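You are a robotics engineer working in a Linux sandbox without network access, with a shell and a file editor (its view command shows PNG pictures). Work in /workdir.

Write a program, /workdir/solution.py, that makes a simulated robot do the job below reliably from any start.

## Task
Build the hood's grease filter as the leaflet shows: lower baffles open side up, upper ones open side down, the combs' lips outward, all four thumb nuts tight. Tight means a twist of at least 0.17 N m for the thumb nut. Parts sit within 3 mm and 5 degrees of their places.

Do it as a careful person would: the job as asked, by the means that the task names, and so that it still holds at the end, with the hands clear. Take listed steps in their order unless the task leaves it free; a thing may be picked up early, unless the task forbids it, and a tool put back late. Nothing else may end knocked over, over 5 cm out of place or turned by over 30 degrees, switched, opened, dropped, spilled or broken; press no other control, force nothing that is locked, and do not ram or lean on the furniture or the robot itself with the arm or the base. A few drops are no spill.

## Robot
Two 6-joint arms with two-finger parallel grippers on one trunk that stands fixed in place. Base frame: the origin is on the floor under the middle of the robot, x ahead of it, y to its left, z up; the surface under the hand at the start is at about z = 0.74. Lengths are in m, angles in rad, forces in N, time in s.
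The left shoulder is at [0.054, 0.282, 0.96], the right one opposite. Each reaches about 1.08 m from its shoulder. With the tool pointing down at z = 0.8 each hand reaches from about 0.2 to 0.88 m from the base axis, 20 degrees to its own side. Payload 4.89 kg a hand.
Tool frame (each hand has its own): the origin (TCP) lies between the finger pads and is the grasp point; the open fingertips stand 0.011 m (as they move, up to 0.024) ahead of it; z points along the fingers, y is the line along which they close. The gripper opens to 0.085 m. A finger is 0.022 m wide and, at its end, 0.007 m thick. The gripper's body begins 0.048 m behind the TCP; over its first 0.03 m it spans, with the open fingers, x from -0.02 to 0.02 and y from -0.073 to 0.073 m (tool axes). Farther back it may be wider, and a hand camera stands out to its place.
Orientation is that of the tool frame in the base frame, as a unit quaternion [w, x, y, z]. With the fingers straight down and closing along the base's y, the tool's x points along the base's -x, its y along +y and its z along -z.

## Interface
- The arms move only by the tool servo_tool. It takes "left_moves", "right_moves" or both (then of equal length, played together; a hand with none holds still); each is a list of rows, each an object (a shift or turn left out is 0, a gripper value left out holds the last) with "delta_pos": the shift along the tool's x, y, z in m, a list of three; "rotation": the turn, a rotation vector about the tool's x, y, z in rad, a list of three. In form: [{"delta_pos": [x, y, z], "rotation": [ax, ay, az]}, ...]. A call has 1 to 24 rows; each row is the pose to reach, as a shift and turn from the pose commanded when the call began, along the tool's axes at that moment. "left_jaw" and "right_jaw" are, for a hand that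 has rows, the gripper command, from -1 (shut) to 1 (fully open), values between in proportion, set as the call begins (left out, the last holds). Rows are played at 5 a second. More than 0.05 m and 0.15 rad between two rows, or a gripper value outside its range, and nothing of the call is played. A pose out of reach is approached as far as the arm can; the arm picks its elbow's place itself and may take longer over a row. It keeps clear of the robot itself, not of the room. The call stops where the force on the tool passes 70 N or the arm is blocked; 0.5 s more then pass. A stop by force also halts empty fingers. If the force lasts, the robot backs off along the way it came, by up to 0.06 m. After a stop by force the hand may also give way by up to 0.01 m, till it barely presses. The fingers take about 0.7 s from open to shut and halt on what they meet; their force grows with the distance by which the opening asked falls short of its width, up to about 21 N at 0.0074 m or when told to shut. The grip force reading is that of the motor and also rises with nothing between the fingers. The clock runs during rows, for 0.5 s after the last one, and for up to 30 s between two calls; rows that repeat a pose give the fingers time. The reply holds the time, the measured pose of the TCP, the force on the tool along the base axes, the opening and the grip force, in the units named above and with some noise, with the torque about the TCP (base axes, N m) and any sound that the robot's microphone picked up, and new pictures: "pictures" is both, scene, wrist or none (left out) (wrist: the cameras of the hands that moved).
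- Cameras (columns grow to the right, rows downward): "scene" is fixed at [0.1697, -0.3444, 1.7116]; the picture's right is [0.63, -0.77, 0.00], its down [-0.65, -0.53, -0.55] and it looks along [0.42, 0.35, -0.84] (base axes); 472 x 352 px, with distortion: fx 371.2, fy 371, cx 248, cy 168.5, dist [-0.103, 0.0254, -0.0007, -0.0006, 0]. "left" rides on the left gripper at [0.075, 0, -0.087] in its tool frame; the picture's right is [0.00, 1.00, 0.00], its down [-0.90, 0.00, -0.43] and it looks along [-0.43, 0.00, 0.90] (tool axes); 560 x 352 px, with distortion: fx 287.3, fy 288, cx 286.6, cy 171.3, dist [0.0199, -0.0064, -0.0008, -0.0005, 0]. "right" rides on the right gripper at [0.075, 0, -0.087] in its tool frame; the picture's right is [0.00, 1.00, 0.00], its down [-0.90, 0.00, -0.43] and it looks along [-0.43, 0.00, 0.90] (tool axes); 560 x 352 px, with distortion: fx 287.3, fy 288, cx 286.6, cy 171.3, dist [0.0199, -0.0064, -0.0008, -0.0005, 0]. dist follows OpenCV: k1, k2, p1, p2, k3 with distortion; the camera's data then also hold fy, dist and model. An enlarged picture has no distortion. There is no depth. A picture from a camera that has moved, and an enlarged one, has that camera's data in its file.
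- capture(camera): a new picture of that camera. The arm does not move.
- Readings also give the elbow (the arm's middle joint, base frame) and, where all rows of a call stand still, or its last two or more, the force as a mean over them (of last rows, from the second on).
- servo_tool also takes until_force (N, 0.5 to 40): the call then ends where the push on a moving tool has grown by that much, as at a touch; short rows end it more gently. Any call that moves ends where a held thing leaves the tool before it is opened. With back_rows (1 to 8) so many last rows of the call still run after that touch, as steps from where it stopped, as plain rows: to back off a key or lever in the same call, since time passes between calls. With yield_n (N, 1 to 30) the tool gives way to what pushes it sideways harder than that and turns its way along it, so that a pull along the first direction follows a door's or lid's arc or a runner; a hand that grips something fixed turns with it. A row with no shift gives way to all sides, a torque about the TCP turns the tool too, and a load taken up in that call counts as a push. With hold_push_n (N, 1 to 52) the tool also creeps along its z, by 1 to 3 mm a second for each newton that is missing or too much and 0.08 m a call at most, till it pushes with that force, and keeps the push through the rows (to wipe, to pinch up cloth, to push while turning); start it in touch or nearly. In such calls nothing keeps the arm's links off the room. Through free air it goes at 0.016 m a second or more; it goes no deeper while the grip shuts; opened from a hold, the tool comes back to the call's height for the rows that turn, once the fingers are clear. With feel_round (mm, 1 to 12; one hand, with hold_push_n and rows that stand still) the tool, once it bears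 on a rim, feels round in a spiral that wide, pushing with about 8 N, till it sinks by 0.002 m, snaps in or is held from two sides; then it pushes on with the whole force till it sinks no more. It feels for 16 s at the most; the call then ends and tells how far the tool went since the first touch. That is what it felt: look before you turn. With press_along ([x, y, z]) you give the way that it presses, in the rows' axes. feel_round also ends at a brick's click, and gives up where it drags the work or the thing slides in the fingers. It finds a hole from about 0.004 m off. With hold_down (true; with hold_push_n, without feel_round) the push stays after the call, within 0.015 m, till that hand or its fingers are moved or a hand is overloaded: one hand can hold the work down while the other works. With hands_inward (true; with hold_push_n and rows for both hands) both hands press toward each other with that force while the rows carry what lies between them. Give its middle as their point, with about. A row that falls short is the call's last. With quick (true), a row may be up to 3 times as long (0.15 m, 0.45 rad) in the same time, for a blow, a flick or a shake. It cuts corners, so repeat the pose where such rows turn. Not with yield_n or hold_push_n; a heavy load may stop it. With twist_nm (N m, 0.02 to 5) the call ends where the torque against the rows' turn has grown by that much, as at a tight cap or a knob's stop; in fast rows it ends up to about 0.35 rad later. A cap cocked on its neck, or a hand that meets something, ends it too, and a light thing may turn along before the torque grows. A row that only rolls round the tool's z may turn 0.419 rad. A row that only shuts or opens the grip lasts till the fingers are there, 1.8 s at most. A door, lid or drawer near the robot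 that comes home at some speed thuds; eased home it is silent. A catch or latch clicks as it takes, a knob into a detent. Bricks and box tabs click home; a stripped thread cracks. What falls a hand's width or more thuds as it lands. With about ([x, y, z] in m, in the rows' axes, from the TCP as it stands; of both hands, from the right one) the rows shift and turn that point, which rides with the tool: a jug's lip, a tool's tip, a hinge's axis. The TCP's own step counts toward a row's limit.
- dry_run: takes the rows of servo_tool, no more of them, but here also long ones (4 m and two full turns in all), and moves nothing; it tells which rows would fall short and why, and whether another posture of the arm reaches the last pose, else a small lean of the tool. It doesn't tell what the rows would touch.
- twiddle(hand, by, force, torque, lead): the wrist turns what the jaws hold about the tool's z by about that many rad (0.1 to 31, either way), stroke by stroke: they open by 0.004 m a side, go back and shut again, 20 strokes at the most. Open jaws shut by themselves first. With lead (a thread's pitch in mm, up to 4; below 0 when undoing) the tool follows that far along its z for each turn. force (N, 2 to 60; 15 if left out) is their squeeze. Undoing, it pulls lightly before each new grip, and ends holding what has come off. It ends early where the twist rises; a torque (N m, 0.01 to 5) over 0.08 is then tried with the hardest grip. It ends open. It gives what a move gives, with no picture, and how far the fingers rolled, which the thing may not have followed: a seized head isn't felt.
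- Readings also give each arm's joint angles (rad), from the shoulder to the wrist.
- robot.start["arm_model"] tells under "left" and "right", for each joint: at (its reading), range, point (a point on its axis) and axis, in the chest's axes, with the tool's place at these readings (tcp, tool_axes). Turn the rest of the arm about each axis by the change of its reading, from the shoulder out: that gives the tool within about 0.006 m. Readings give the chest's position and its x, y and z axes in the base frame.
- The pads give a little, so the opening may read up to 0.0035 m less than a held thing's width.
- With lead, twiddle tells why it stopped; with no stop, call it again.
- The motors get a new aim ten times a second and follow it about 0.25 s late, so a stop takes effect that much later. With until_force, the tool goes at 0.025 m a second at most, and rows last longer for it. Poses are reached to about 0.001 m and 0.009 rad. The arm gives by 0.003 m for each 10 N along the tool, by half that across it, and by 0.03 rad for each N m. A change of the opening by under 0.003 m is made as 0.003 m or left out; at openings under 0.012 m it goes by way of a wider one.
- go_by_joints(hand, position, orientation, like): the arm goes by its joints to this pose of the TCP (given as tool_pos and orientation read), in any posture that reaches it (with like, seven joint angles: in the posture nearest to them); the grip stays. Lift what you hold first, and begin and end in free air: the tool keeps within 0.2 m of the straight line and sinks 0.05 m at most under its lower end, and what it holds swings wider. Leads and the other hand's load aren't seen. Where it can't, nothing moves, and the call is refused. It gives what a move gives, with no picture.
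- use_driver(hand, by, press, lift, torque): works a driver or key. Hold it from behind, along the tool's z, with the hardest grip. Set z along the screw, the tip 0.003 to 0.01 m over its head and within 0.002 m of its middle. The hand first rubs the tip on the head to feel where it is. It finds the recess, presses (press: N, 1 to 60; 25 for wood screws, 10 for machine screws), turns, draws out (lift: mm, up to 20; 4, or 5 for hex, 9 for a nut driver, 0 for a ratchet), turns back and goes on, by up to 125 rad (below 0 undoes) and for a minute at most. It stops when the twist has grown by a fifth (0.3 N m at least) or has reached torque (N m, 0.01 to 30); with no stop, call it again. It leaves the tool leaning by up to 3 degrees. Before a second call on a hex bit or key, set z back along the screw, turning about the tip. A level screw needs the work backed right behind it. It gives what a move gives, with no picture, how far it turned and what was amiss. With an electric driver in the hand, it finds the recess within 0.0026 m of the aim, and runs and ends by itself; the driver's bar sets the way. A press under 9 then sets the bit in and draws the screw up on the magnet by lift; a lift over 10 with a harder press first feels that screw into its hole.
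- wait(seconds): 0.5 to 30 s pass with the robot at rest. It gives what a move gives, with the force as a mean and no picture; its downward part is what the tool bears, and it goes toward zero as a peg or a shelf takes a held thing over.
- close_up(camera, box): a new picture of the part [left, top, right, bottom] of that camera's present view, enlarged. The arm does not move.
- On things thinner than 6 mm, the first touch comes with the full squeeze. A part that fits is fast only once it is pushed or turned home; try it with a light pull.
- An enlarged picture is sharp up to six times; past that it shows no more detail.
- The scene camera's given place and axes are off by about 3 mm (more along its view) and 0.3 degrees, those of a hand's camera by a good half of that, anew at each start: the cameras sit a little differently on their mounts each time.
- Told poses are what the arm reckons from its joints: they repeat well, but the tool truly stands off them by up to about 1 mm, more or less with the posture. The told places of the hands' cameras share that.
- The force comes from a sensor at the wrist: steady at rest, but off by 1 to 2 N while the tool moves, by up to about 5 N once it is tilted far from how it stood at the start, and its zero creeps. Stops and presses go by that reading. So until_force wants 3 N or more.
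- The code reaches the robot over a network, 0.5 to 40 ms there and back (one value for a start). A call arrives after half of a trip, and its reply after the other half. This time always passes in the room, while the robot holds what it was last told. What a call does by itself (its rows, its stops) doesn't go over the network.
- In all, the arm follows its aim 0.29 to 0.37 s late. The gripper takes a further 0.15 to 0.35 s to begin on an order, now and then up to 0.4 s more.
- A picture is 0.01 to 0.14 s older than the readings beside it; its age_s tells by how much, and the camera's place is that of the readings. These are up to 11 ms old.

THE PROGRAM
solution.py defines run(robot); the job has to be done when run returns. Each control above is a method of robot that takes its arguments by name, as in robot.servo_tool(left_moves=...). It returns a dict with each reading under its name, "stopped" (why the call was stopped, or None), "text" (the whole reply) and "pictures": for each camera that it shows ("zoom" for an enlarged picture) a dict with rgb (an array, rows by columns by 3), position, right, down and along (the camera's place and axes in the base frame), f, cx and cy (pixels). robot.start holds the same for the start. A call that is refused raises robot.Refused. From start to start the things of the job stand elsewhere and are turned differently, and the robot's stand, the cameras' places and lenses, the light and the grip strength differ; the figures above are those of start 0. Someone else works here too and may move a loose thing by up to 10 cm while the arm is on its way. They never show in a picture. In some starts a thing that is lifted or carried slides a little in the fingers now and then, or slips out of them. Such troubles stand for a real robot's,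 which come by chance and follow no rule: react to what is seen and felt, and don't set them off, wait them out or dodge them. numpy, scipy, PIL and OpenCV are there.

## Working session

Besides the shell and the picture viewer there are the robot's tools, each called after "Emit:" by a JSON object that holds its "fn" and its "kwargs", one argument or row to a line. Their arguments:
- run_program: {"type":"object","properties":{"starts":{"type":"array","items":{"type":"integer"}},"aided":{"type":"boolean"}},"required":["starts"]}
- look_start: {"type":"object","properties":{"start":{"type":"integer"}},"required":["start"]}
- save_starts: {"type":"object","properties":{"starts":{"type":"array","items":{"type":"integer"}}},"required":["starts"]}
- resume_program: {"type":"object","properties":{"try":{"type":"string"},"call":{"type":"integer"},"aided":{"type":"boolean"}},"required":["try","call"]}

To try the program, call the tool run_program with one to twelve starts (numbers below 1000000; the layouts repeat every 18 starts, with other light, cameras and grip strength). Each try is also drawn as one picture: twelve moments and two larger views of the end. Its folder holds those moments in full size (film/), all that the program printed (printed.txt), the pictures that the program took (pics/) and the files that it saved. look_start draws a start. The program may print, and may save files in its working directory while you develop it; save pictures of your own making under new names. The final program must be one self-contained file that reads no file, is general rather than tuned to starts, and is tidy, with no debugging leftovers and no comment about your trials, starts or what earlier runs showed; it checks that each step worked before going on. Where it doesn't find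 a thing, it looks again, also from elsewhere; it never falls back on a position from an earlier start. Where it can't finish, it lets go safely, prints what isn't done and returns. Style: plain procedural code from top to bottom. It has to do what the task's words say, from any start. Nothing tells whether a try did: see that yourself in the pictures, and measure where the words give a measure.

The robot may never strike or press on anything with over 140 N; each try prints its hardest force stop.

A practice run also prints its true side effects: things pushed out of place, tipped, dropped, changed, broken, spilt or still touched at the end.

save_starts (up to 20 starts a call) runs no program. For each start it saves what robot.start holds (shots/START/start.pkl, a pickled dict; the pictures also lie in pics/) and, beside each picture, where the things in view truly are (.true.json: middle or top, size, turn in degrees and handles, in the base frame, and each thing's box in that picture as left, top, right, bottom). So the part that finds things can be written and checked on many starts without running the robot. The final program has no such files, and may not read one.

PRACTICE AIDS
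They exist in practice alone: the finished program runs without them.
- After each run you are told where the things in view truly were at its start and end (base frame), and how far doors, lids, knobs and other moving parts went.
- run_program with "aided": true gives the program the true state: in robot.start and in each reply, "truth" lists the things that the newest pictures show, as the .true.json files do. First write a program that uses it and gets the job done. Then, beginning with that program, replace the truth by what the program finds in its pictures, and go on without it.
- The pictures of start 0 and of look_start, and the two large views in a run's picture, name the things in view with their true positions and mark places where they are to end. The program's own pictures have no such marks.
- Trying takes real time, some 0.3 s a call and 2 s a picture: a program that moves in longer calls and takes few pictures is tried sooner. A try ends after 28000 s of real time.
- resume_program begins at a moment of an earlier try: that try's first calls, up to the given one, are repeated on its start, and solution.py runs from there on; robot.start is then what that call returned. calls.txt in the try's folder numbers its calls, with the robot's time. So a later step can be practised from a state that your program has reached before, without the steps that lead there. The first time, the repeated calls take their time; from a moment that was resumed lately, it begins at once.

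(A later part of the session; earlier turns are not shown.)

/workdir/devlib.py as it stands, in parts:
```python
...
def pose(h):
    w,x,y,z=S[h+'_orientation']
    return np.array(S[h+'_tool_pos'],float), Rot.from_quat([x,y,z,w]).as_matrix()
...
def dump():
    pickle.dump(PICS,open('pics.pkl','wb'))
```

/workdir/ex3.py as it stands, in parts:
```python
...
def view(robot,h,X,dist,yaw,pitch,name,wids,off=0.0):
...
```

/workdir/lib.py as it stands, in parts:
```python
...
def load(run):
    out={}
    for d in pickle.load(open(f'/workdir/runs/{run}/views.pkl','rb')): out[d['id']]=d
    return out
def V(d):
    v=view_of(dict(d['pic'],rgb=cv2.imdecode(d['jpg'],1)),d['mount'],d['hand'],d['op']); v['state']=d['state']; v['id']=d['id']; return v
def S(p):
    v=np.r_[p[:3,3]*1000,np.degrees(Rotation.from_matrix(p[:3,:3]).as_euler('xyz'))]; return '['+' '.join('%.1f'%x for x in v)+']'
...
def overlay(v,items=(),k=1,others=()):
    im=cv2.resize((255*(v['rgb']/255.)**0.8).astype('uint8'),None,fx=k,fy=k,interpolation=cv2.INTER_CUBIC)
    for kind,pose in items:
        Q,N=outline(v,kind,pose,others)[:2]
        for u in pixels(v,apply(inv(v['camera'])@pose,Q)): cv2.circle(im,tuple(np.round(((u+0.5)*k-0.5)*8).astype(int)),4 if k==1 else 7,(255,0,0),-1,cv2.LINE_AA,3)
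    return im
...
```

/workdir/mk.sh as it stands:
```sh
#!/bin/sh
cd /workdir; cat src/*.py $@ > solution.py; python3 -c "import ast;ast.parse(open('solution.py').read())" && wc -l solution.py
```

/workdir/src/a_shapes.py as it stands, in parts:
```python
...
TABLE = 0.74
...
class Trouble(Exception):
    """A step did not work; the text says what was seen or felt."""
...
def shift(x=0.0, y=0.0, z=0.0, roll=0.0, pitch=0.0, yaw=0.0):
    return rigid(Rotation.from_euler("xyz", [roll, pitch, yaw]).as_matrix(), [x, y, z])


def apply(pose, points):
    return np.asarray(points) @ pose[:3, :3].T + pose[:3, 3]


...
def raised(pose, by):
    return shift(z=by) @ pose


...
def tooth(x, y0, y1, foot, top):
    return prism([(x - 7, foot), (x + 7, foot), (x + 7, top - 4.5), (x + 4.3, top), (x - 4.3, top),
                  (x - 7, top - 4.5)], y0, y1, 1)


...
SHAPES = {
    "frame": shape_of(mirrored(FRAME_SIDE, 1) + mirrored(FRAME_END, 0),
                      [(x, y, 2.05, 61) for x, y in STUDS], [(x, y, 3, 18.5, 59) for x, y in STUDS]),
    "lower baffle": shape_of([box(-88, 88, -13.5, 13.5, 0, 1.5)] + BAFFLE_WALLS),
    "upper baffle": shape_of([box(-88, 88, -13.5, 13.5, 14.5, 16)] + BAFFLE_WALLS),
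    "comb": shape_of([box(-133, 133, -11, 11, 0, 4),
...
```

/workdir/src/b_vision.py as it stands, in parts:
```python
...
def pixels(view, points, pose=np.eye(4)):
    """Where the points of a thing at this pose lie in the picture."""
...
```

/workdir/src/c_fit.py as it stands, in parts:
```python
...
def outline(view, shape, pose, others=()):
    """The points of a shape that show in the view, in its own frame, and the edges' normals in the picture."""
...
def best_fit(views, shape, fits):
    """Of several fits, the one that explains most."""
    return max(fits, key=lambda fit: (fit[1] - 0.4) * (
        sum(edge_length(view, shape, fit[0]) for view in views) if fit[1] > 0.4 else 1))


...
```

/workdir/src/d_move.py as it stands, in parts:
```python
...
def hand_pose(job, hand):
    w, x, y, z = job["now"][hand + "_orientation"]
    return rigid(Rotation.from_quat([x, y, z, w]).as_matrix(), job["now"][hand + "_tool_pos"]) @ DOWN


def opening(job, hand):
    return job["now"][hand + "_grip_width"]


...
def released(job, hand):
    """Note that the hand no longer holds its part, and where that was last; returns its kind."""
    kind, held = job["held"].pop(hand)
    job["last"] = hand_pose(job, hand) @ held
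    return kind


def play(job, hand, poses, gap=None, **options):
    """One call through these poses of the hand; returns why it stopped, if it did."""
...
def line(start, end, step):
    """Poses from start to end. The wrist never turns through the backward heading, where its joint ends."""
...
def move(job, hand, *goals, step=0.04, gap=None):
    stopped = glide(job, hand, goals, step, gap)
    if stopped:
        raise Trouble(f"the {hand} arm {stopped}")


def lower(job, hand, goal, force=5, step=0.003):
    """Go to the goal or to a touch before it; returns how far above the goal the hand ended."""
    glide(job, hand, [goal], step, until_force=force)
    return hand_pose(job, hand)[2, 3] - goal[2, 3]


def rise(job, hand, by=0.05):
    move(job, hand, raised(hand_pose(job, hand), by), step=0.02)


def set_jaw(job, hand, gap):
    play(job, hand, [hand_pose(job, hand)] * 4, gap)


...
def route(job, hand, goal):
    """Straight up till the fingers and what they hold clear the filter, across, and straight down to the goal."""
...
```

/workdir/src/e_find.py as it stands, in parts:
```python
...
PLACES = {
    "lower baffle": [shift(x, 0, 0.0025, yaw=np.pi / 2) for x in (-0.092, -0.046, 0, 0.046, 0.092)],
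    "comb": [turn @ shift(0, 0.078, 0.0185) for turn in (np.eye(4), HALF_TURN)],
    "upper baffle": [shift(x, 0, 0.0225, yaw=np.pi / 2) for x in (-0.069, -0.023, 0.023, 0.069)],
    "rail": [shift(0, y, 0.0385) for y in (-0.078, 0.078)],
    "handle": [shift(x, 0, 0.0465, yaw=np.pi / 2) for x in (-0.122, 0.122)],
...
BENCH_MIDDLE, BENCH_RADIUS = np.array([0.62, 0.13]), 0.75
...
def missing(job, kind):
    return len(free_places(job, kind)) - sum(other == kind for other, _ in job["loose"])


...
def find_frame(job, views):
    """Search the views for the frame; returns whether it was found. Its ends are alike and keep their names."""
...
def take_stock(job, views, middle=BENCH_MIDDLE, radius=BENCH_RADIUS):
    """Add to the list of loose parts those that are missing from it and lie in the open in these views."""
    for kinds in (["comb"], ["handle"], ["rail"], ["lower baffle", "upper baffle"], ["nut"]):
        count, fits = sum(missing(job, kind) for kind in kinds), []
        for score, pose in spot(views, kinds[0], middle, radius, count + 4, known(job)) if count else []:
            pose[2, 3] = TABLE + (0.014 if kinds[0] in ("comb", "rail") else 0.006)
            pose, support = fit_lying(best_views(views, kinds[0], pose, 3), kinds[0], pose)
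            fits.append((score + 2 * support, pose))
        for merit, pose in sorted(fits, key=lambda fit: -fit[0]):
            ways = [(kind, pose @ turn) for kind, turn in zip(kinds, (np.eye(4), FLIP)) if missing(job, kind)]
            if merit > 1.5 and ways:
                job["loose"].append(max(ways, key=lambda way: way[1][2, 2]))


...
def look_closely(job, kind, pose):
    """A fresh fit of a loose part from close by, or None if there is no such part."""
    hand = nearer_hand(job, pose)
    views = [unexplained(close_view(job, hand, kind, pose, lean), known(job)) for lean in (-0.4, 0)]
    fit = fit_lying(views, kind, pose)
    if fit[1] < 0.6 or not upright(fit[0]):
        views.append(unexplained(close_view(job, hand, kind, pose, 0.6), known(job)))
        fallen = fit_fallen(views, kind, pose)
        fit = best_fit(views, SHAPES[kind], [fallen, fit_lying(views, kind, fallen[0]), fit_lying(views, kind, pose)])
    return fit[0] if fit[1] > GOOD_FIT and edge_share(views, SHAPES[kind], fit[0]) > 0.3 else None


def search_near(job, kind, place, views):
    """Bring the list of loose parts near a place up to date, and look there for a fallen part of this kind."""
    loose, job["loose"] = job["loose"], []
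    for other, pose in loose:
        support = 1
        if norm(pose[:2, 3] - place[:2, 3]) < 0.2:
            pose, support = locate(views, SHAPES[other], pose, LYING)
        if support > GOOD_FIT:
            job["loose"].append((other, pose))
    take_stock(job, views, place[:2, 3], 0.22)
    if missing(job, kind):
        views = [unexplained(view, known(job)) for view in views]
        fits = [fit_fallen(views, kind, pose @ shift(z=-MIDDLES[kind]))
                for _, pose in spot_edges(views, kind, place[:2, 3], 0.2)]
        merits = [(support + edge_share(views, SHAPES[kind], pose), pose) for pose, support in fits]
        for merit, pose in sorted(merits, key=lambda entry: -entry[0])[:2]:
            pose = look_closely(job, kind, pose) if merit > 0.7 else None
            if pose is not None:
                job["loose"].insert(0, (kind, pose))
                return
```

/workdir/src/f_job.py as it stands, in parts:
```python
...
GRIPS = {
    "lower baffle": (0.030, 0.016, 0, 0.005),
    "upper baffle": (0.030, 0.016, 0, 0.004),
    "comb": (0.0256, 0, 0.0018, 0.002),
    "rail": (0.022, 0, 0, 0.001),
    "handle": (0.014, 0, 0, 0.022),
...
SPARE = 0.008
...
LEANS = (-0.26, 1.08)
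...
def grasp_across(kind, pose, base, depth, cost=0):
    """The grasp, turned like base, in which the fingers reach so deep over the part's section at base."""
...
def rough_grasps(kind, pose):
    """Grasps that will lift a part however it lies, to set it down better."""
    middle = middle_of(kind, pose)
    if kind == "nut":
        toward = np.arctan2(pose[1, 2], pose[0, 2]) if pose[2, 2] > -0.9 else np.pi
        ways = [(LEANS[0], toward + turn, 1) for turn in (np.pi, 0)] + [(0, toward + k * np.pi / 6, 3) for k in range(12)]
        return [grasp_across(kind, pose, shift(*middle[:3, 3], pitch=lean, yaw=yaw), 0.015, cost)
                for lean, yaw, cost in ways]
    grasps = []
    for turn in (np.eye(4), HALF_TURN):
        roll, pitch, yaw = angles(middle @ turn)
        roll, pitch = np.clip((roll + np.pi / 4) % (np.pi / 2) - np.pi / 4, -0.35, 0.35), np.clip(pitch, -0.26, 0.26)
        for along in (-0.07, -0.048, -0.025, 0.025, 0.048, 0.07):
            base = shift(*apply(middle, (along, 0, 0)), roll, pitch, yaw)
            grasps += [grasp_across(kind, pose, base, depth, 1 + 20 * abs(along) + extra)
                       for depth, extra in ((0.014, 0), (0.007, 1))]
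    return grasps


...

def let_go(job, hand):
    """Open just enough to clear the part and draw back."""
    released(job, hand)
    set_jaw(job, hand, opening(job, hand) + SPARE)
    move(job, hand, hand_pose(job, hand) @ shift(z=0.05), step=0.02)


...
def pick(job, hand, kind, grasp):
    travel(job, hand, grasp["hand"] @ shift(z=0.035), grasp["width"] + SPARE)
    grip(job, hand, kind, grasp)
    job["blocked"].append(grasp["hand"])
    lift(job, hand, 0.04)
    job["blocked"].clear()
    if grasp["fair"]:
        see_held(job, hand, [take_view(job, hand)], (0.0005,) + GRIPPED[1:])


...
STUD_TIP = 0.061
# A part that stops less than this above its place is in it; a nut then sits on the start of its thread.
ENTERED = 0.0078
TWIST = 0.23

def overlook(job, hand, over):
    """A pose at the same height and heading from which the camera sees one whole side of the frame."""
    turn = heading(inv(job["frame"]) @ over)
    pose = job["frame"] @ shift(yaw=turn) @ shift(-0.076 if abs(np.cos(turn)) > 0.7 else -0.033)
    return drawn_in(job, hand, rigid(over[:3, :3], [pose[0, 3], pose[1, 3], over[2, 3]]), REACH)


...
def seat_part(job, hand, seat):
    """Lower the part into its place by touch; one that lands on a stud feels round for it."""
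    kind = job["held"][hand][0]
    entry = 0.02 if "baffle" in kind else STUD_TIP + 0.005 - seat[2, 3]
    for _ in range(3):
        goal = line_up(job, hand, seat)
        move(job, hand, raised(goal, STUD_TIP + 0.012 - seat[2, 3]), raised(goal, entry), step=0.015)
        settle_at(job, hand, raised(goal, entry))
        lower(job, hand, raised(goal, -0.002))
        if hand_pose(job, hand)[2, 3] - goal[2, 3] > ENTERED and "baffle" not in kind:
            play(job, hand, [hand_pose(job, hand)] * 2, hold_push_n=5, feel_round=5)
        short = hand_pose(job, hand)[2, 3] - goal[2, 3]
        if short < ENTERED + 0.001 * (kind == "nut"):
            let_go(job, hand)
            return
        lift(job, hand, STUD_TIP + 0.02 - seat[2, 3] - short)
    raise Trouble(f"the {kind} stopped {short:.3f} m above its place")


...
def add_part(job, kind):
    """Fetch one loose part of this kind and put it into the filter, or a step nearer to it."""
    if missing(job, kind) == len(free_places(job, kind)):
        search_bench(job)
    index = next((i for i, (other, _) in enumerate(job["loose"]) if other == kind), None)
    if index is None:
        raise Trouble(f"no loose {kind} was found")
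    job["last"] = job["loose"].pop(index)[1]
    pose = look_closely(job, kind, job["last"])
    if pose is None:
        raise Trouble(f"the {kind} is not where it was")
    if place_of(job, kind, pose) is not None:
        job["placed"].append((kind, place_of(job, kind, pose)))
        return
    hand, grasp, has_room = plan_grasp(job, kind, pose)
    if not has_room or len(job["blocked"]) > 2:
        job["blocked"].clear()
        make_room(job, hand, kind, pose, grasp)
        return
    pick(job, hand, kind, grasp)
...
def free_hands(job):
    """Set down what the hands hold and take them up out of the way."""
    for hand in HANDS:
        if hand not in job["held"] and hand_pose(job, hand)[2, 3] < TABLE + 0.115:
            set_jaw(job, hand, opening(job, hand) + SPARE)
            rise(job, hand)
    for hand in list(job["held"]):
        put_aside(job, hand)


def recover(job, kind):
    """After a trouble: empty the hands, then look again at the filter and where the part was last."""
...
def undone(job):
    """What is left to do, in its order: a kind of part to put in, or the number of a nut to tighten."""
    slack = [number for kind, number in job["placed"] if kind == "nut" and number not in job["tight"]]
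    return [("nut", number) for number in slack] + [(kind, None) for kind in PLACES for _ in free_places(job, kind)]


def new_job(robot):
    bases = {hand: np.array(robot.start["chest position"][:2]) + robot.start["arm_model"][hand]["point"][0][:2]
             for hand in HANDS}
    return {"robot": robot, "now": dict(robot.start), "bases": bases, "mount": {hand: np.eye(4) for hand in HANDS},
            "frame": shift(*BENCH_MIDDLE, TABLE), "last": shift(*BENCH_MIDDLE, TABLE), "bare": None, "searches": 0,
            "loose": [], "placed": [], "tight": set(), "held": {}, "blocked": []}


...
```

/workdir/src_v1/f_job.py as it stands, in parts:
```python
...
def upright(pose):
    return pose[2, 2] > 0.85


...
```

```bash
cd /workdir; cat > ed.py <<'E'
def rep(fn,a,b,n=1):
    p='/workdir/'+(fn if '/' in fn or fn.startswith('dev') else 'src/'+fn); s=open(p).read()
    assert s.count(a)==n,(fn,s.count(a),a[:60])
    open(p,'w').write(s.replace(a,b))
E
python3 - <<'E'
from ed import rep
rep('f_job.py','''        ways = [(LEANS[0], toward + turn, 1) for turn in (np.pi, 0)] + [(0, toward + k * np.pi / 6, 3) for k in range(12)]
        return [grasp_across(kind, pose, shift(*middle[:3, 3], pitch=lean, yaw=yaw), 0.015, cost)
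                for lean, yaw, cost in ways]''','''        ways = [(LEANS[0], np.pi, 1), (LEANS[0], 0, 2)] + [(0, turn, 3) for turn in np.arange(12) * np.pi / 6]
        return [grasp_across(kind, pose, shift(*middle[:3, 3], pitch=lean, yaw=toward + turn), 0.015, cost)
                for lean, turn, cost in ways]''')
rep('f_job.py','''# A part that stops less than this above its place is in it; a nut then sits on the start of its thread.
ENTERED = 0.0078
''','''# A nut sits this high over its place on the start of its thread; a baffle that stops higher lies on a tooth.
THREAD = 0.0067
''')
rep('f_job.py','''        if hand_pose(job, hand)[2, 3] - goal[2, 3] > ENTERED and "baffle" not in kind:''','''        if "baffle" not in kind and hand_pose(job, hand)[2, 3] - goal[2, 3] > THREAD + 0.001:''')
rep('f_job.py','''        if short < ENTERED + 0.001 * (kind == "nut"):''','''        if short < THREAD + (0 if "baffle" in kind else 0.002):''')
rep('f_job.py','''            if missing(job, kind):
                job["placed"].append((kind, number))
''','''            if missing(job, kind):
                job["placed"].append((kind, number))
            elif kind == "nut":
                job["tight"].discard(number)
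''')
rep('f_job.py','''        if hand not in job["held"] and hand_pose(job, hand)[2, 3] < TABLE + 0.115:
            set_jaw(job, hand, opening(job, hand) + SPARE)
            rise(job, hand)
''','''        if hand not in job["held"] and hand_pose(job, hand)[2, 3] < TABLE + 0.25:
            draw_back(job, hand)
''')
rep('f_job.py','''def let_go(job, hand):
    """Open just enough to clear the part and draw back."""
    released(job, hand)
    set_jaw(job, hand, opening(job, hand) + SPARE)
    move(job, hand, hand_pose(job, hand) @ shift(z=0.05), step=0.02)
''','''def draw_back(job, hand):
    """Open just enough to clear what is between the fingers and back off along them."""
    set_jaw(job, hand, opening(job, hand) + SPARE)
    move(job, hand, hand_pose(job, hand) @ shift(z=0.05), step=0.02)


def let_go(job, hand):
    released(job, hand)
    draw_back(job, hand)
''')
rep('e_find.py','''                job["loose"].append(max(ways, key=lambda way: way[1][2, 2]))''','''                job["loose"].insert(0, max(ways, key=lambda way: way[1][2, 2]))''')
rep('e_find.py','''        fit = best_fit(views, SHAPES[kind], [fallen, fit_lying(views, kind, fallen[0]), fit_lying(views, kind, pose)])
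''','''        fits = [fit_lying(views, kind, guess) for guess in (pose, fallen[0])]
        flat_baffle = "baffle" in kind and abs(fallen[0][2, 2]) > 0.88
        fit = best_fit(views, SHAPES[kind], fits if flat_baffle else fits + [fallen])
''')
E
cat > dev.py <<'E'


# ================= development hooks
import pickle as _pk, time as _tm
np.set_printoptions(precision=1,suppress=True,linewidth=170)
_log=open('log.txt','w'); _print=print
def print(*a):
    _print(*a,file=_log,flush=True)
    if str(a[0]).startswith(('Trouble','END','Traceback','INJ')): _print(' '.join(map(str,a))[-700:] if str(a[0]).startswith('Traceback') else ' '.join(map(str,a))[:100])
_L={'views':[],'n':0,'job':None}
def _s(p):
    v=np.r_[p[:3,3]*1000,np.degrees(Rotation.from_matrix(p[:3,:3]).as_euler('xyz'))]; return '['+' '.join('%.1f'%x for x in v)+']'
def _wrap(name,after=None,before=None):
    f=globals()[name]
    def g(*a,**k):
        if before: before(*a,**k)
        r=f(*a,**k)
        if after: after(r,*a,**k)
        return r
    globals()[name]=g
def _try(name,rep):
    f=globals()[name]
    def g(*a,**k):
        try: return f(*a,**k)
        finally: rep(*a,**k)
    globals()[name]=g
def _noted(r,job,reply):
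    _L['n']+=1
    if reply.get('stopped') and 'as much as was asked' not in reply['stopped']: print('   #%d t%.0f STOP'%(_L['n'],reply['t']),reply['stopped'][:150],reply.get('fingers rolled',''))
    for l in reply.get('text','').split('\n'):
        if any(w in l.lower() for w in('sound','heard','thud','click','crack','feel','felt')): print('   #%d SOUND'%_L['n'],l[:150])
_wrap('noted',_noted)
_vo=view_of
def _state(job): return {k:x for k,x in job.items() if k not in('robot','now')}
def view_of(picture,mount,hp,op):
    v=_vo(picture,mount,hp,op); _L['n']+=1; v['id']=_L['n']
    job=_L['job']
    if job:
        pic={k:x for k,x in picture.items() if k!='rgb'}
        _L['views'].append(dict(id=v['id'],pic=pic,jpg=cv2.imencode('.png',picture['rgb'])[1],mount=mount,hand=hp,op=op,state=_pk.loads(_pk.dumps(_state(job)))))
    return v
def _nj(r,robot): _L['job']=r
if 'RESUME' in globals():
    _nj0=new_job
    def new_job(robot):
        import base64
        R=RESUME[min(RESUME,key=lambda t:abs(t-robot.start['t']))]
        robot.start.setdefault('arm_model',{h:{'point':[[0.06,s*0.42,0]]} for h,s in(('left',1),('right',-1))}); robot.start.setdefault('chest position',[0,0,0.96])
        job=_nj0(robot); job['now'].update(R[2]); job['now'].update(robot.start)
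        job.update(_pk.loads(base64.b64decode(R[1]))); _L['n']=R[0]; _L['recover']=R[3]; return job
    _b0=build
    def build(job):
        if _L['recover']:
            try: recover(job,undone(job)[0][0])
            except Trouble as t: print('Trouble:',t)
        _b0(job)
_wrap('new_job',_nj)
_last={}
def _loc(r,*a,**k): _last['fit']=r
_wrap('locate',_loc)
_wrap('fit_frame',lambda r,job,views,*a:print('  #%d frame'%views[-1]['id'],_s(r[0]),'%.2f'%r[1],len(views)))
_wrap('calibrate',lambda r,job,hand,v:print('cal',hand,'mount',_s(job['mount'][hand]),'frame',_s(job['frame'])))
_wrap('fit_lying',lambda r,v,kind,g:print('~  #%d lying'%v[-1]['id'],kind,_s(r[0]),'%.2f'%r[1]))
_wrap('fit_fallen',lambda r,v,kind,g:kind=='nut' or print('~  #%d fallen'%v[-1]['id'],kind,_s(r[0]),'%.2f'%r[1]))
def _bf(r,*a): _last['best']=r
_wrap('best_fit',_bf)
def _es(r,*a): _last['share']=r
_wrap('edge_share',_es)
_wrap('look_closely',lambda r,job,kind,p:print('  #%d close'%_L['n'],kind,_s(_last['best'][0]),'%.2f share %.2f'%(_last['best'][1],_last.get('share',0)),'NONE' if r is None else ''))
_wrap('take_stock',lambda r,job,*a:print('  stock missing',{k:missing(job,k) for k in PLACES if missing(job,k)}))
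_ST={}
def _ap(job,kind,rec=False):
    print('== #%d t%.0f'%(_L['n'],job['now']['t']),'RECOVER' if rec else '',kind,len(job['placed']))
    _ST[_L['n']]=(_pk.dumps(_state(job)),{k:x for k,x in job['now'].items() if k.startswith(('left_','right_')) or k=='t'},rec)
_wrap('add_part',before=_ap)
_wrap('tighten',before=lambda job,n:_ap(job,'tighten %d'%n))
_wrap('recover',before=lambda job,k:_ap(job,k,True))
_wrap('room_for',lambda r,job,p,g:g.update(room=r))
_wrap('plan_grasp',lambda r,*a:print('  plan',r[0],'fair' if r[1]['fair'] else 'ROUGH',_s(r[1]['hand']),'w %.1f room %.1f'%(r[1]['width']*1000,r[1]['room']*1000)))
_wrap('grip',lambda r,job,hand,*a:print('  #%d gripped'%_L['n'],hand,'w %.1f'%(1000*opening(job,hand)),'F',job['now'][hand+'_contact_force']))
_try('see_held',lambda job,hand,view,*a:print('  #%d held'%view[-1]['id'],_s(_last['fit'][0]),'%.2f'%_last['fit'][1]))
_wrap('shows_in_place',lambda r,job,v,kind,n:print('  seat' if not r or len(v)>1 else '~ seat',kind,n,_s(inv(job['frame']@PLACES[kind][n])@_last['fit'][0]),'%.2f'%_last['fit'][1],r))
_wrap('lower',lambda r,job,hand,*a,**k:print('  #%d lower short %.1f'%(_L['n'],r*1000),'F',job['now'][hand+'_contact_force']))
_wrap('put_aside',lambda r,job,hand,*a:print('  aside',_s(job['loose'][0][1])))
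_wrap('make_room',lambda r,job,hand,*a:print('  dragged',_s(job['loose'][0][1])))
_wrap('pass_over',lambda r,job,hand,*a:print('  passed over'))
_run=run
def run(robot):
    t0=_tm.time()
    try: _run(robot)
    except Exception as e:
        import traceback; print(traceback.format_exc())
    finally:
        job=_L['job']
        _ap(job,'end')
        _pk.dump(_L['views'],open('views.pkl','wb')); _pk.dump(_ST,open('states.pkl','wb'))
        print('END calls',_L['n'],'placed',len(job['placed']),'tight',len(job['tight']),'t %.0f'%job['now']['t'],'real %.0f'%(_tm.time()-t0))
E
cat > res.py <<'E'
# res.py run:call [run:call ...] [extra.py]
import sys,pickle,base64,os
R={}
for a in sys.argv[1:]:
    if a.endswith('.py'): continue
    run,n=a.split(':'); n=int(n)
    st,now,rec=pickle.load(open(f'runs/{run}/states.pkl','rb'))[n]
    R[now['t']]=(n,base64.b64encode(st).decode(),now,rec)
open('resume_state.txt','w').write(f'\nRESUME={R!r}\n')
os.system('./mk.sh resume_state.txt dev.py '+' '.join(a for a in sys.argv[1:] if a.endswith('.py')))
E
python3 - <<'E'
s=open('/workdir/lib.py').read()
s=s.replace("Q,N=outline(v,kind,pose,others)[:2]","Q,N=outline(v,SHAPES[kind],pose,others)[:2]").replace("pixels(v,apply(inv(v['camera'])@pose,Q))","pixels(v,Q,pose)")
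open('/workdir/lib.py','w').write(s)
E
cat > t_survey.py <<'E'
from lib import *
import lib
for run in sys.argv[1:]:
    D=load(run); ids=sorted(D)[:12]
    fin=D[sorted(D)[20]]['state']
    job={'frame':shift(*BENCH_MIDDLE,TABLE),'placed':[],'loose':[]}
    t=time.time()
    views=[V(D[i]) for i in ids]
    sup=[]; ff=fit_frame
    def fit_frame(*a): r=ff(*a); sup.append(r[1]); return r
    ok=find_frame(job,views); fit_frame=ff
    e=norm((job['frame']-fin['frame'])[:3,3])*1000
    views=[V(dict(D[i],mount=fin['mount']['right' if k<6 else 'left'])) for k,i in enumerate(ids)]
    job['frame']=fin['frame']
    sp=spot; rec=[]
    def spot(v,kind,*a):
        r=sp(v,kind,*a); rec.append((kind,[x[0] for x in r],[])); return r
    fl=fit_lying
    def fit_lying(*a): r=fl(*a); rec[-1][2].append(r[1]); return r
    take_stock(job,views); spot=sp; fit_lying=fl
    print(run,'frame',np.array(sup),'e %.1f'%e,{k:missing(job,k) for k in PLACES if missing(job,k)},'tilted',sum(not upright(p) for k,p in job['loose']),'%.0fs'%(time.time()-t))
    o=''
    for (k,a,b),n in zip(rec,(2,2,2,9,4)):
        m=np.sort(np.array(a)+2*np.array(b))[::-1]; o+=' %s %.2f/%.2f'%(k[:5],m[n-1] if len(m)>=n else 0,m[n] if len(m)>n else 0)
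    print('   ',o,' nut',np.array(rec[-1][1]),np.array(rec[-1][2]))
E
export OMP_NUM_THREADS=1; python3 t_survey.py 017_start{1,15,2,4,5,6} > o1.txt 2>&1 & OMP_NUM_THREADS=1 python3 t_survey.py 017_start{7,8,9,10,11,12} > o2.txt 2>&1; wait; cat o1.txt o2.txt
```

```text
017_start1 frame [] e 1.3 {} tilted 1 36s
Traceback (most recent call last):
  File "/workdir/t_survey.py", line 25, in <module>
    print('   ',o,' nut',np.array(rec[-1][1]),np.array(rec[-1][2]))
                                  ~~~^^^^
IndexError: list index out of range
017_start7 frame [] e 3.0 {} tilted 0 34s
Traceback (most recent call last):
  File "/workdir/t_survey.py", line 25, in <module>
    print('   ',o,' nut',np.array(rec[-1][1]),np.array(rec[-1][2]))
                                  ~~~^^^^
IndexError: list index out of range
```

```bash
cd /workdir; cat > t_survey.py <<'E'
exec(open('lib.py').read())
for run in sys.argv[1:]:
    D=load(run); ids=sorted(D)[:12]
    fin=D[sorted(D)[20]]['state']
    job={'frame':shift(*BENCH_MIDDLE,TABLE),'placed':[],'loose':[]}
    t=time.time()
    views=[V(D[i]) for i in ids]
    sup=[]; ff=fit_frame
    def fit_frame(*a): r=ff(*a); sup.append(r[1]); return r
    ok=find_frame(job,views); fit_frame=ff
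    e=norm((job['frame']-fin['frame'])[:3,3])*1000
    views=[V(dict(D[i],mount=fin['mount']['right' if k<6 else 'left'])) for k,i in enumerate(ids)]
    job['frame']=fin['frame']
    sp=spot; rec=[]
    def spot(v,kind,*a):
        r=sp(v,kind,*a); rec.append((kind,[x[0] for x in r],[])); return r
    fl=fit_lying
    def fit_lying(*a): r=fl(*a); rec[-1][2].append(r[1]); return r
    take_stock(job,views); spot=sp; fit_lying=fl
    print(run,'frame',np.array(sup),'e %.1f'%e,{k:missing(job,k) for k in PLACES if missing(job,k)},'tilted',[k for k,p in job['loose'] if not upright(p)],'%.0fs'%(time.time()-t))
    o=''
    for (k,a,b),n in zip(rec,(2,2,2,9,4)):
        m=np.sort(np.array(a)+2*np.array(b))[::-1]; o+=' %s %.2f/%.2f'%(k[:1],m[n-1] if len(m)>=n else 0,m[n] if len(m)>n else 0)
    print('   ',o,' nut',np.array(rec[-1][1]),np.array(rec[-1][2]))
E
export OMP_NUM_THREADS=1; python3 t_survey.py 017_start{1,15,2,4,5,6} > o1.txt 2>&1 & OMP_NUM_THREADS=1 python3 t_survey.py 017_start{7,8,9,10,11,12} > o2.txt 2>&1; wait; cat o1.txt o2.txt
```

```text
017_start1 frame [0.71 0.23 0.42 0.22] e 1.3 {} tilted ['nut'] 40s
     c 2.11/0.73 h 2.38/0.00 r 2.34/1.22 l 2.20/0.89 n 1.83/1.53  nut [0.63 0.61 0.58 0.36 0.36 0.25 0.24 0.23] [0.83 0.83 0.78 0.73 0.58 0.64 0.49 0.35]
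017_start15 frame [0.58 0.2  0.21 0.22] e 3.1 {} tilted ['nut'] 40s
     c 2.18/0.73 h 2.46/0.00 r 2.12/1.19 l 2.30/1.03 n 1.89/1.29  nut [0.55 0.52 0.48 0.37 0.28 0.26 0.25 0.24] [0.72 0.7  0.71 0.78 0.51 0.41 0.34 0.52]
017_start2 frame [0.62 0.23 0.27 0.28] e 1.8 {} tilted [] 41s
     c 2.25/0.95 h 2.28/0.00 r 2.37/1.25 l 2.25/1.22 n 1.98/1.37  nut [0.71 0.65 0.63 0.52 0.34 0.26 0.22 0.21] [0.75 0.77 0.74 0.73 0.44 0.41 0.57 0.38]
017_start4 frame [0.62 0.23 0.28 0.23] e 2.0 {} tilted [] 43s
     c 2.19/0.90 h 2.42/0.00 r 2.53/1.09 l 2.09/1.04 n 1.94/1.27  nut [0.63 0.61 0.45 0.35 0.33 0.31 0.27 0.27] [0.8  0.77 0.8  0.8  0.4  0.4  0.5  0.49]
017_start5 frame [0.79 0.19 0.19 0.14] e 4.6 {} tilted [] 42s
     c 2.32/0.73 h 2.27/0.00 r 2.17/1.08 l 2.33/1.02 n 1.77/1.33  nut [0.69 0.58 0.56 0.45 0.28 0.27 0.22 0.21] [0.68 0.69 0.68 0.66 0.4  0.53 0.48 0.4 ]
017_start6 frame [0.65 0.31 0.27 0.19] e 3.1 {} tilted [] 41s
     c 2.21/0.87 h 2.35/0.00 r 2.29/1.32 l 2.40/0.89 n 2.06/1.61  nut [0.75 0.63 0.54 0.52 0.33 0.27 0.26 0.23] [0.73 0.81 0.77 0.77 0.56 0.42 0.45 0.69]
017_start7 frame [0.68 0.31 0.29 0.14] e 3.0 {} tilted [] 38s
     c 2.14/0.83 h 2.41/0.00 r 2.22/1.22 l 2.20/0.90 n 2.09/1.24  nut [0.75 0.62 0.57 0.52 0.28 0.23] [0.82 0.82 0.79 0.78 0.45 0.51]
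017_start8 frame [0.61 0.29 0.34 0.17] e 0.5 {} tilted ['nut'] 41s
     c 2.19/0.84 h 2.25/0.00 r 2.06/1.27 l 2.23/0.97 n 1.84/1.24  nut [0.64 0.63 0.59 0.57 0.26 0.26 0.25 0.24] [0.68 0.65 0.67 0.63 0.41 0.49 0.46 0.38]
017_start9 frame [0.74 0.22 0.24 0.17] e 2.6 {} tilted [] 41s
     c 2.21/0.87 h 2.47/0.00 r 2.46/1.13 l 2.21/1.05 n 2.01/1.41  nut [0.65 0.61 0.6  0.51 0.26 0.25 0.24 0.24] [0.73 0.74 0.7  0.76 0.34 0.39 0.55 0.59]
017_start10 frame [0.71 0.16 0.19 0.22] e 1.0 {} tilted [] 39s
     c 2.16/0.76 h 2.39/0.00 r 2.25/1.10 l 2.19/1.15 n 2.07/0.96  nut [0.61 0.6  0.58 0.57 0.22 0.22] [0.75 0.75 0.75 0.75 0.37 0.31]
017_start11 frame [0.65 0.28 0.19 0.16] e 8.9 {} tilted [] 40s
     c 2.24/0.84 h 2.44/0.00 r 2.35/1.15 l 2.26/1.26 n 1.96/1.09  nut [0.63 0.54 0.46 0.35 0.24 0.22] [0.83 0.83 0.8  0.81 0.28 0.43]
017_start12 frame [0.68 0.19 0.27 0.19] e 3.7 {} tilted [] 41s
     c 2.12/0.76 h 2.44/0.00 r 2.24/1.15 l 2.17/1.22 n 1.84/1.25  nut [0.45 0.45 0.4  0.39 0.38 0.32 0.3  0.28] [0.72 0.78 0.76 0.73 0.44 0.35 0.47 0.46]
```

```bash
cd /workdir; python3 - <<'E'
from ed import rep
rep('e_find.py','''            if merit > 1.5 and ways:''','''            if merit > 1.5 and ways and all(norm(pose[:2, 3] - point) > 0.01 for point in job["mirages"]):''')
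rep('f_job.py','''    if pose is None:
        raise Trouble(f"the {kind} is not where it was")''','''    if pose is None:
        job["mirages"].append(job["last"][:2, 3])
        raise Trouble(f"the {kind} is not where it was")''')
rep('f_job.py','''    job["blocked"].clear()
    if grasp["fair"]:''','''    job["blocked"], job["mirages"] = [], []
    if grasp["fair"]:''')
rep('f_job.py','''"held": {}, "blocked": []}''','''"held": {}, "blocked": [], "mirages": []}''')
E
cat > inj.py <<'E'

# ---- injected drops (development only)
_lu=line_up
def line_up(job,hand,seat):
    if 'rng' not in _L: _L['rng']=np.random.default_rng(int(job['frame'][0,3]*1e6)+SEED); _L['dropped']=-1
    rng=_L['rng']; kind,held=job['held'][hand]
    if _L['dropped']!=len(job['placed']) and rng.random()<P_DROP[kind]:
        _L['dropped']=len(job['placed'])
        over=raised(job["frame"]@seat,STUD_TIP+0.02-seat[2,3])@inv(held)
        poses=[hand_pose(job,hand)]
        for g in route(job,hand,overlook(job,hand,over))+[over]: poses+=line(poses[-1],g,0.04)
        k=max(1,int(rng.uniform(0.25,1)*len(poses))-2)
        if k>1: play(job,hand,poses[1:k][-23:])
        tw=shift(roll=rng.normal()*0.07,pitch=rng.normal()*0.07)
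        rows=[p@tw if i else p for i,p in enumerate(poses[k:k+4])]
        rows=[hand_pose(job,hand)]+rows
        rows=sum([line(a,b,0.045) for a,b in zip(rows,rows[1:])],[])
        play(job,hand,rows+rows[-1:],GRIPS[kind][0]+0.012)
        print('INJ drop',kind,'#%d'%_L['n'],_s(inv(job['frame'])@hand_pose(job,hand)@held))
        set_jaw(job,hand,0); released(job,hand)
        raise Trouble('injected')
    return _lu(job,hand,seat)
_un=undone
def undone(job): return _un(job) if len(job['placed'])<LIMIT else []
E
cat > cfg.py <<'E'

SEED=0; LIMIT=3; P_DROP={k:1 for k in PLACES}
E
./mk.sh dev.py cfg.py inj.py
python3 - <<'E'
exec(open('/workdir/lib.py').read())
D=load('017_start11'); ids=sorted(D)[:12]
job={'frame':shift(*BENCH_MIDDLE,TABLE),'placed':[],'loose':[]}
find_frame(job,[V(D[i]) for i in ids]); print(S(job['frame']),S(D[sorted(D)[20]]['state']['frame']))
E
```

```text
1483 solution.py
[685.8 152.4 749.5 0.0 0.0 -87.7] [688.2 153.5 741.0 0.0 -0.1 92.6]
```

Emit:
{"fn": "run_program", "kwargs": {
  "starts": [0,6,9,13]
}}

```text
start 0: the program ran to its end; ended at 680 s after 314 calls; force stops 0; side effects: none; picture: runs/020_start0/film.png
truly, at the start (base frame, m): grease filter frame middle [0.66, 0.13, 0.771], turned -90.0 degrees; baffle middle [0.616, 0.637, 0.753], turned -131.0 degrees; baffle middle [0.654, 0.517, 0.756], turned -87.0 degrees; baffle middle [0.657, 0.457, 0.756], turned -87.0 degrees; baffle middle [0.66, 0.397, 0.756], turned -87.0 degrees; baffle middle [0.663, 0.338, 0.756], turned -87.0 degrees; baffle middle [0.665, -0.117, 0.756], turned 90.0 degrees; baffle middle [0.665, -0.179, 0.756], turned 90.0 degrees; baffle middle [0.665, -0.241, 0.756], turned 90.0 degrees; baffle middle [0.665, -0.303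, 0.756], turned 90.0 degrees; spacer comb middle [0.79, 0.464, 0.766], turned 93.0 degrees; clamp rail middle [0.807, 0.131, 0.76], turned -90.0 degrees; filter handle middle [0.665, -0.362, 0.767], turned 0.0 degrees; spacer comb middle [0.851, 0.467, 0.766], turned -87.0 degrees; clamp rail middle [0.863, 0.131, 0.76], turned -90.0 degrees; filter handle middle [0.665, -0.416, 0.767], turned 0.0 degrees
truly, at the end (base frame, m): grease filter frame middle [0.66, 0.13, 0.771], turned -90.0 degrees; baffle middle [0.616, 0.637, 0.753], turned -131.0 degrees; baffle middle [0.66, 0.038, 0.751], turned -90.0 degrees; baffle middle [0.657, 0.457, 0.756], turned -87.0 degrees; baffle middle [0.444, 0.011, 0.759], turned -176.0 degrees; baffle middle [0.447, 0.003, 0.748], turned -176.0 degrees; baffle middle [0.665, -0.117, 0.756], turned 90.0 degrees; baffle middle [0.665, -0.179, 0.756], turned 90.0 degrees; baffle middle [0.665, -0.241, 0.756], turned 90.0 degrees; baffle middle [0.665, -0.303, 0.756], turned 90.0 degrees; spacer comb middle [0.79, 0.464, 0.766], turned 93.0 degrees; clamp rail middle [0.807, 0.131, 0.76], turned -90.0 degrees; filter handle middle [0.665, -0.362, 0.767], turned 0.0 degrees; spacer comb middle [0.851, 0.467, 0.766], turned -87.0 degrees; clamp rail middle [0.863, 0.131, 0.76], turned -90.0 degrees; filter handle middle [0.665, -0.416, 0.767], turned 0.0 degrees
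INJ drop lower baffle #55 [-32.5 11.7 80.2 -4.1 2.7 -90.2]
Trouble: injected
INJ drop lower baffle #127 [78.8 14.0 81.4 5.2 3.1 -88.9]
Trouble: injected
Trouble: the fingers met something above the lower baffle
Trouble: the fingers met something above the lower baffle
Trouble: the lower baffle is caught and does not come up
Trouble: the fingers shut to 0.0000 m, which is no lower baffle
Trouble: the fingers shut to 0.0000 m, which is no lower baffle
END calls 314 placed 1 tight 0 t 680 real 526

start 6: the program ran to its end; ended at 645 s after 319 calls; force stops 0; side effects: none; picture: runs/020_start6/film.png
truly, at the start (base frame, m): grease filter frame middle [0.531, 0.143, 0.771], turned -89.0 degrees; baffle middle [0.473, 0.657, 0.748], turned -72.0 degrees; baffle middle [0.565, 0.506, 0.756], turned -90.0 degrees; baffle middle [0.565, 0.446, 0.756], turned -90.0 degrees; baffle middle [0.565, 0.386, 0.756], turned -90.0 degrees; baffle middle [0.565, 0.326, 0.756], turned -90.0 degrees; baffle middle [0.565, -0.117, 0.756], turned 90.0 degrees; baffle middle [0.565, -0.179, 0.756], turned 90.0 degrees; baffle middle [0.565, -0.241, 0.756], turned 90.0 degrees; baffle middle [0.565, -0.303, 0.756], turned 90.0 degrees; spacer comb middle [0.698, 0.446, 0.766], turned 90.0 degrees; clamp rail middle [0.707, 0.131, 0.76], turned -90.0 degrees; filter handle middle [0.508, -0.372, 0.767], turned 176.0 degrees; spacer comb middle [0.76, 0.446, 0.766], turned -90.0 degrees; clamp rail middle [0.763, 0.131, 0.76], turned -90.0 degrees; filter handle middle [0.565, -0.416, 0.767], turned 0.0 degrees
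truly, at the end (base frame, m): grease filter frame middle [0.531, 0.142, 0.771], turned -89.0 degrees; baffle middle [0.531, 0.141, 0.751], turned -89.0 degrees; baffle middle [0.545, 0.448, 0.756], turned -92.0 degrees; baffle middle [0.532, 0.095, 0.751], turned -89.0 degrees; baffle middle [0.533, 0.049, 0.751], turned -89.0 degrees; baffle middle [0.565, 0.326, 0.756], turned -90.0 degrees; baffle middle [0.565, -0.117, 0.756], turned 90.0 degrees; baffle middle [0.565, -0.179, 0.756], turned 90.0 degrees; baffle middle [0.565, -0.241, 0.756], turned 90.0 degrees; baffle middle [0.565, -0.303, 0.756], turned 90.0 degrees; spacer comb middle [0.698, 0.446, 0.766], turned 90.0 degrees; clamp rail middle [0.707, 0.131, 0.76], turned -90.0 degrees; filter handle middle [0.508, -0.372, 0.767], turned 176.0 degrees; spacer comb middle [0.76, 0.446, 0.766], turned -90.0 degrees; clamp rail middle [0.763, 0.131, 0.76], turned -90.0 degrees; filter handle middle [0.565, -0.416, 0.767], turned 0.0 degrees
INJ drop lower baffle #55 [320.5 35.7 81.8 4.7 -2.3 -79.8]
Trouble: injected
Trouble: the fingers met something above the lower baffle
INJ drop lower baffle #151 [114.4 -6.4 82.3 0.6 -2.2 -90.7]
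Trouble: injected
Trouble: the fingers shut to 0.0000 m, which is no lower baffle
INJ drop lower baffle #262 [155.9 27.8 80.2 -4.8 3.7 -84.2]
Trouble: injected
END calls 319 placed 3 tight 0 t 645 real 523

start 9: the program ran to its end; ended at 623 s after 292 calls; force stops 0; side effects: none; picture: runs/020_start9/film.png
truly, at the start (base frame, m): grease filter frame middle [0.584, 0.143, 0.771], turned -90.0 degrees; baffle middle [0.655, 0.662, 0.748], turned -58.0 degrees; baffle middle [0.665, 0.506, 0.756], turned -90.0 degrees; baffle middle [0.665, 0.446, 0.756], turned -90.0 degrees; baffle middle [0.665, 0.386, 0.756], turned -90.0 degrees; baffle middle [0.665, 0.326, 0.756], turned -90.0 degrees; baffle middle [0.656, -0.112, 0.756], turned 90.0 degrees; baffle middle [0.656, -0.174, 0.756], turned 90.0 degrees; baffle middle [0.656, -0.236, 0.756], turned 90.0 degrees; baffle middle [0.656, -0.298, 0.756], turned 90.0 degrees; spacer comb middle [0.798, 0.446, 0.766], turned 90.0 degrees; clamp rail middle [0.807, 0.131, 0.76], turned -90.0 degrees; filter handle middle [0.656, -0.357, 0.767], turned 0.0 degrees; spacer comb middle [0.86, 0.446, 0.766], turned -90.0 degrees; clamp rail middle [0.863, 0.131, 0.76], turned -90.0 degrees; filter handle middle [0.608, -0.42, 0.767], turned -1.0 degrees
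truly, at the end (base frame, m): grease filter frame middle [0.584, 0.143, 0.771], turned -91.0 degrees; baffle middle [0.582, 0.05, 0.751], turned 89.0 degrees; baffle middle [0.583, 0.143, 0.751], turned -90.0 degrees; baffle middle [0.665, 0.446, 0.756], turned -90.0 degrees; baffle middle [0.665, 0.386, 0.756], turned -90.0 degrees; baffle middle [0.582, 0.096, 0.751], turned 89.0 degrees; baffle middle [0.656, -0.112, 0.756], turned 90.0 degrees; baffle middle [0.656, -0.174, 0.756], turned 90.0 degrees; baffle middle [0.656, -0.236, 0.756], turned 90.0 degrees; baffle middle [0.656, -0.298, 0.756], turned 90.0 degrees; spacer comb middle [0.798, 0.446, 0.766], turned 90.0 degrees; clamp rail middle [0.807, 0.131, 0.76], turned -90.0 degrees; filter handle middle [0.656, -0.357, 0.767], turned 0.0 degrees; spacer comb middle [0.86, 0.446, 0.766], turned -90.0 degrees; clamp rail middle [0.863, 0.131, 0.76], turned -90.0 degrees; filter handle middle [0.608, -0.42, 0.767], turned -1.0 degrees
INJ drop lower baffle #55 [-0.9 16.2 80.4 -1.9 1.2 -89.9]
Trouble: injected
INJ drop lower baffle #150 [62.3 -17.8 84.0 1.0 4.3 88.8]
Trouble: injected
Trouble: the lower baffle slipped out of the left hand
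INJ drop lower baffle #253 [0.9 2.6 79.7 1.7 4.5 -90.3]
Trouble: injected
END calls 292 placed 3 tight 0 t 623 real 466

start 13: the program ran to its end; ended at 928 s after 427 calls; force stops 0; side effects: none; picture: runs/020_start13/film.png
truly, at the start (base frame, m): grease filter frame middle [0.63, 0.135, 0.771], turned -87.0 degrees; baffle middle [0.67, 0.66, 0.748], turned -61.0 degrees; baffle middle [0.56, 0.501, 0.756], turned -84.0 degrees; baffle middle [0.665, 0.446, 0.756], turned -90.0 degrees; baffle middle [0.665, 0.386, 0.756], turned -90.0 degrees; baffle middle [0.665, 0.326, 0.756], turned -90.0 degrees; baffle middle [0.659, -0.115, 0.756], turned 91.0 degrees; baffle middle [0.66, -0.177, 0.756], turned 91.0 degrees; baffle middle [0.661, -0.239, 0.756], turned 91.0 degrees; baffle middle [0.662, -0.301, 0.756], turned 91.0 degrees; spacer comb middle [0.807, 0.435, 0.766], turned 93.0 degrees; clamp rail middle [0.807, 0.131, 0.76], turned -90.0 degrees; filter handle middle [0.663, -0.36, 0.767], turned 1.0 degrees; spacer comb middle [0.86, 0.446, 0.766], turned -90.0 degrees; clamp rail middle [0.863, 0.131, 0.76], turned -90.0 degrees; filter handle middle [0.627, -0.411, 0.767], turned 173.0 degrees
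truly, at the end (base frame, m): grease filter frame middle [0.63, 0.135, 0.771], turned -87.0 degrees; baffle middle [0.662, 0.58, 0.756], turned -64.0 degrees; baffle middle [0.625, 0.227, 0.751], turned -87.0 degrees; baffle middle [0.665, 0.446, 0.756], turned -90.0 degrees; baffle middle [0.645, 0.291, 0.753], turned -87.0 degrees; baffle middle [0.665, 0.332, 0.756], turned -85.0 degrees; baffle middle [0.659, -0.115, 0.756], turned 91.0 degrees; baffle middle [0.66, -0.177, 0.756], turned 91.0 degrees; baffle middle [0.661, -0.239, 0.756], turned 91.0 degrees; baffle middle [0.662, -0.301, 0.756], turned 91.0 degrees; spacer comb middle [0.807, 0.435, 0.766], turned 93.0 degrees; clamp rail middle [0.807, 0.131, 0.76], turned -90.0 degrees; filter handle middle [0.663, -0.36, 0.767], turned 1.0 degrees; spacer comb middle [0.86, 0.446, 0.766], turned -90.0 degrees; clamp rail middle [0.863, 0.131, 0.76], turned -90.0 degrees; filter handle middle [0.627, -0.411, 0.767], turned 173.0 degrees
INJ drop lower baffle #55 [-331.2 33.6 78.3 -4.8 8.5 106.8]
Trouble: injected
Trouble: the lower baffle is not where it was
Trouble: the fingers shut to 0.0000 m, which is no lower baffle
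Trouble: the lower baffle is caught and does not come up
INJ drop lower baffle #245 [-74.5 -1.3 81.2 6.2 4.2 88.7]
Trouble: injected
Trouble: the fingers met something above the lower baffle
Trouble: the fingers met something above the lower baffle
Trouble: the fingers met something above the lower baffle
Trouble: the lower baffle is not where it was
Trouble: the lower baffle is not where it was
Trouble: the lower baffle is not where it was
END calls 427 placed 1 tight 0 t 928 real 822
```

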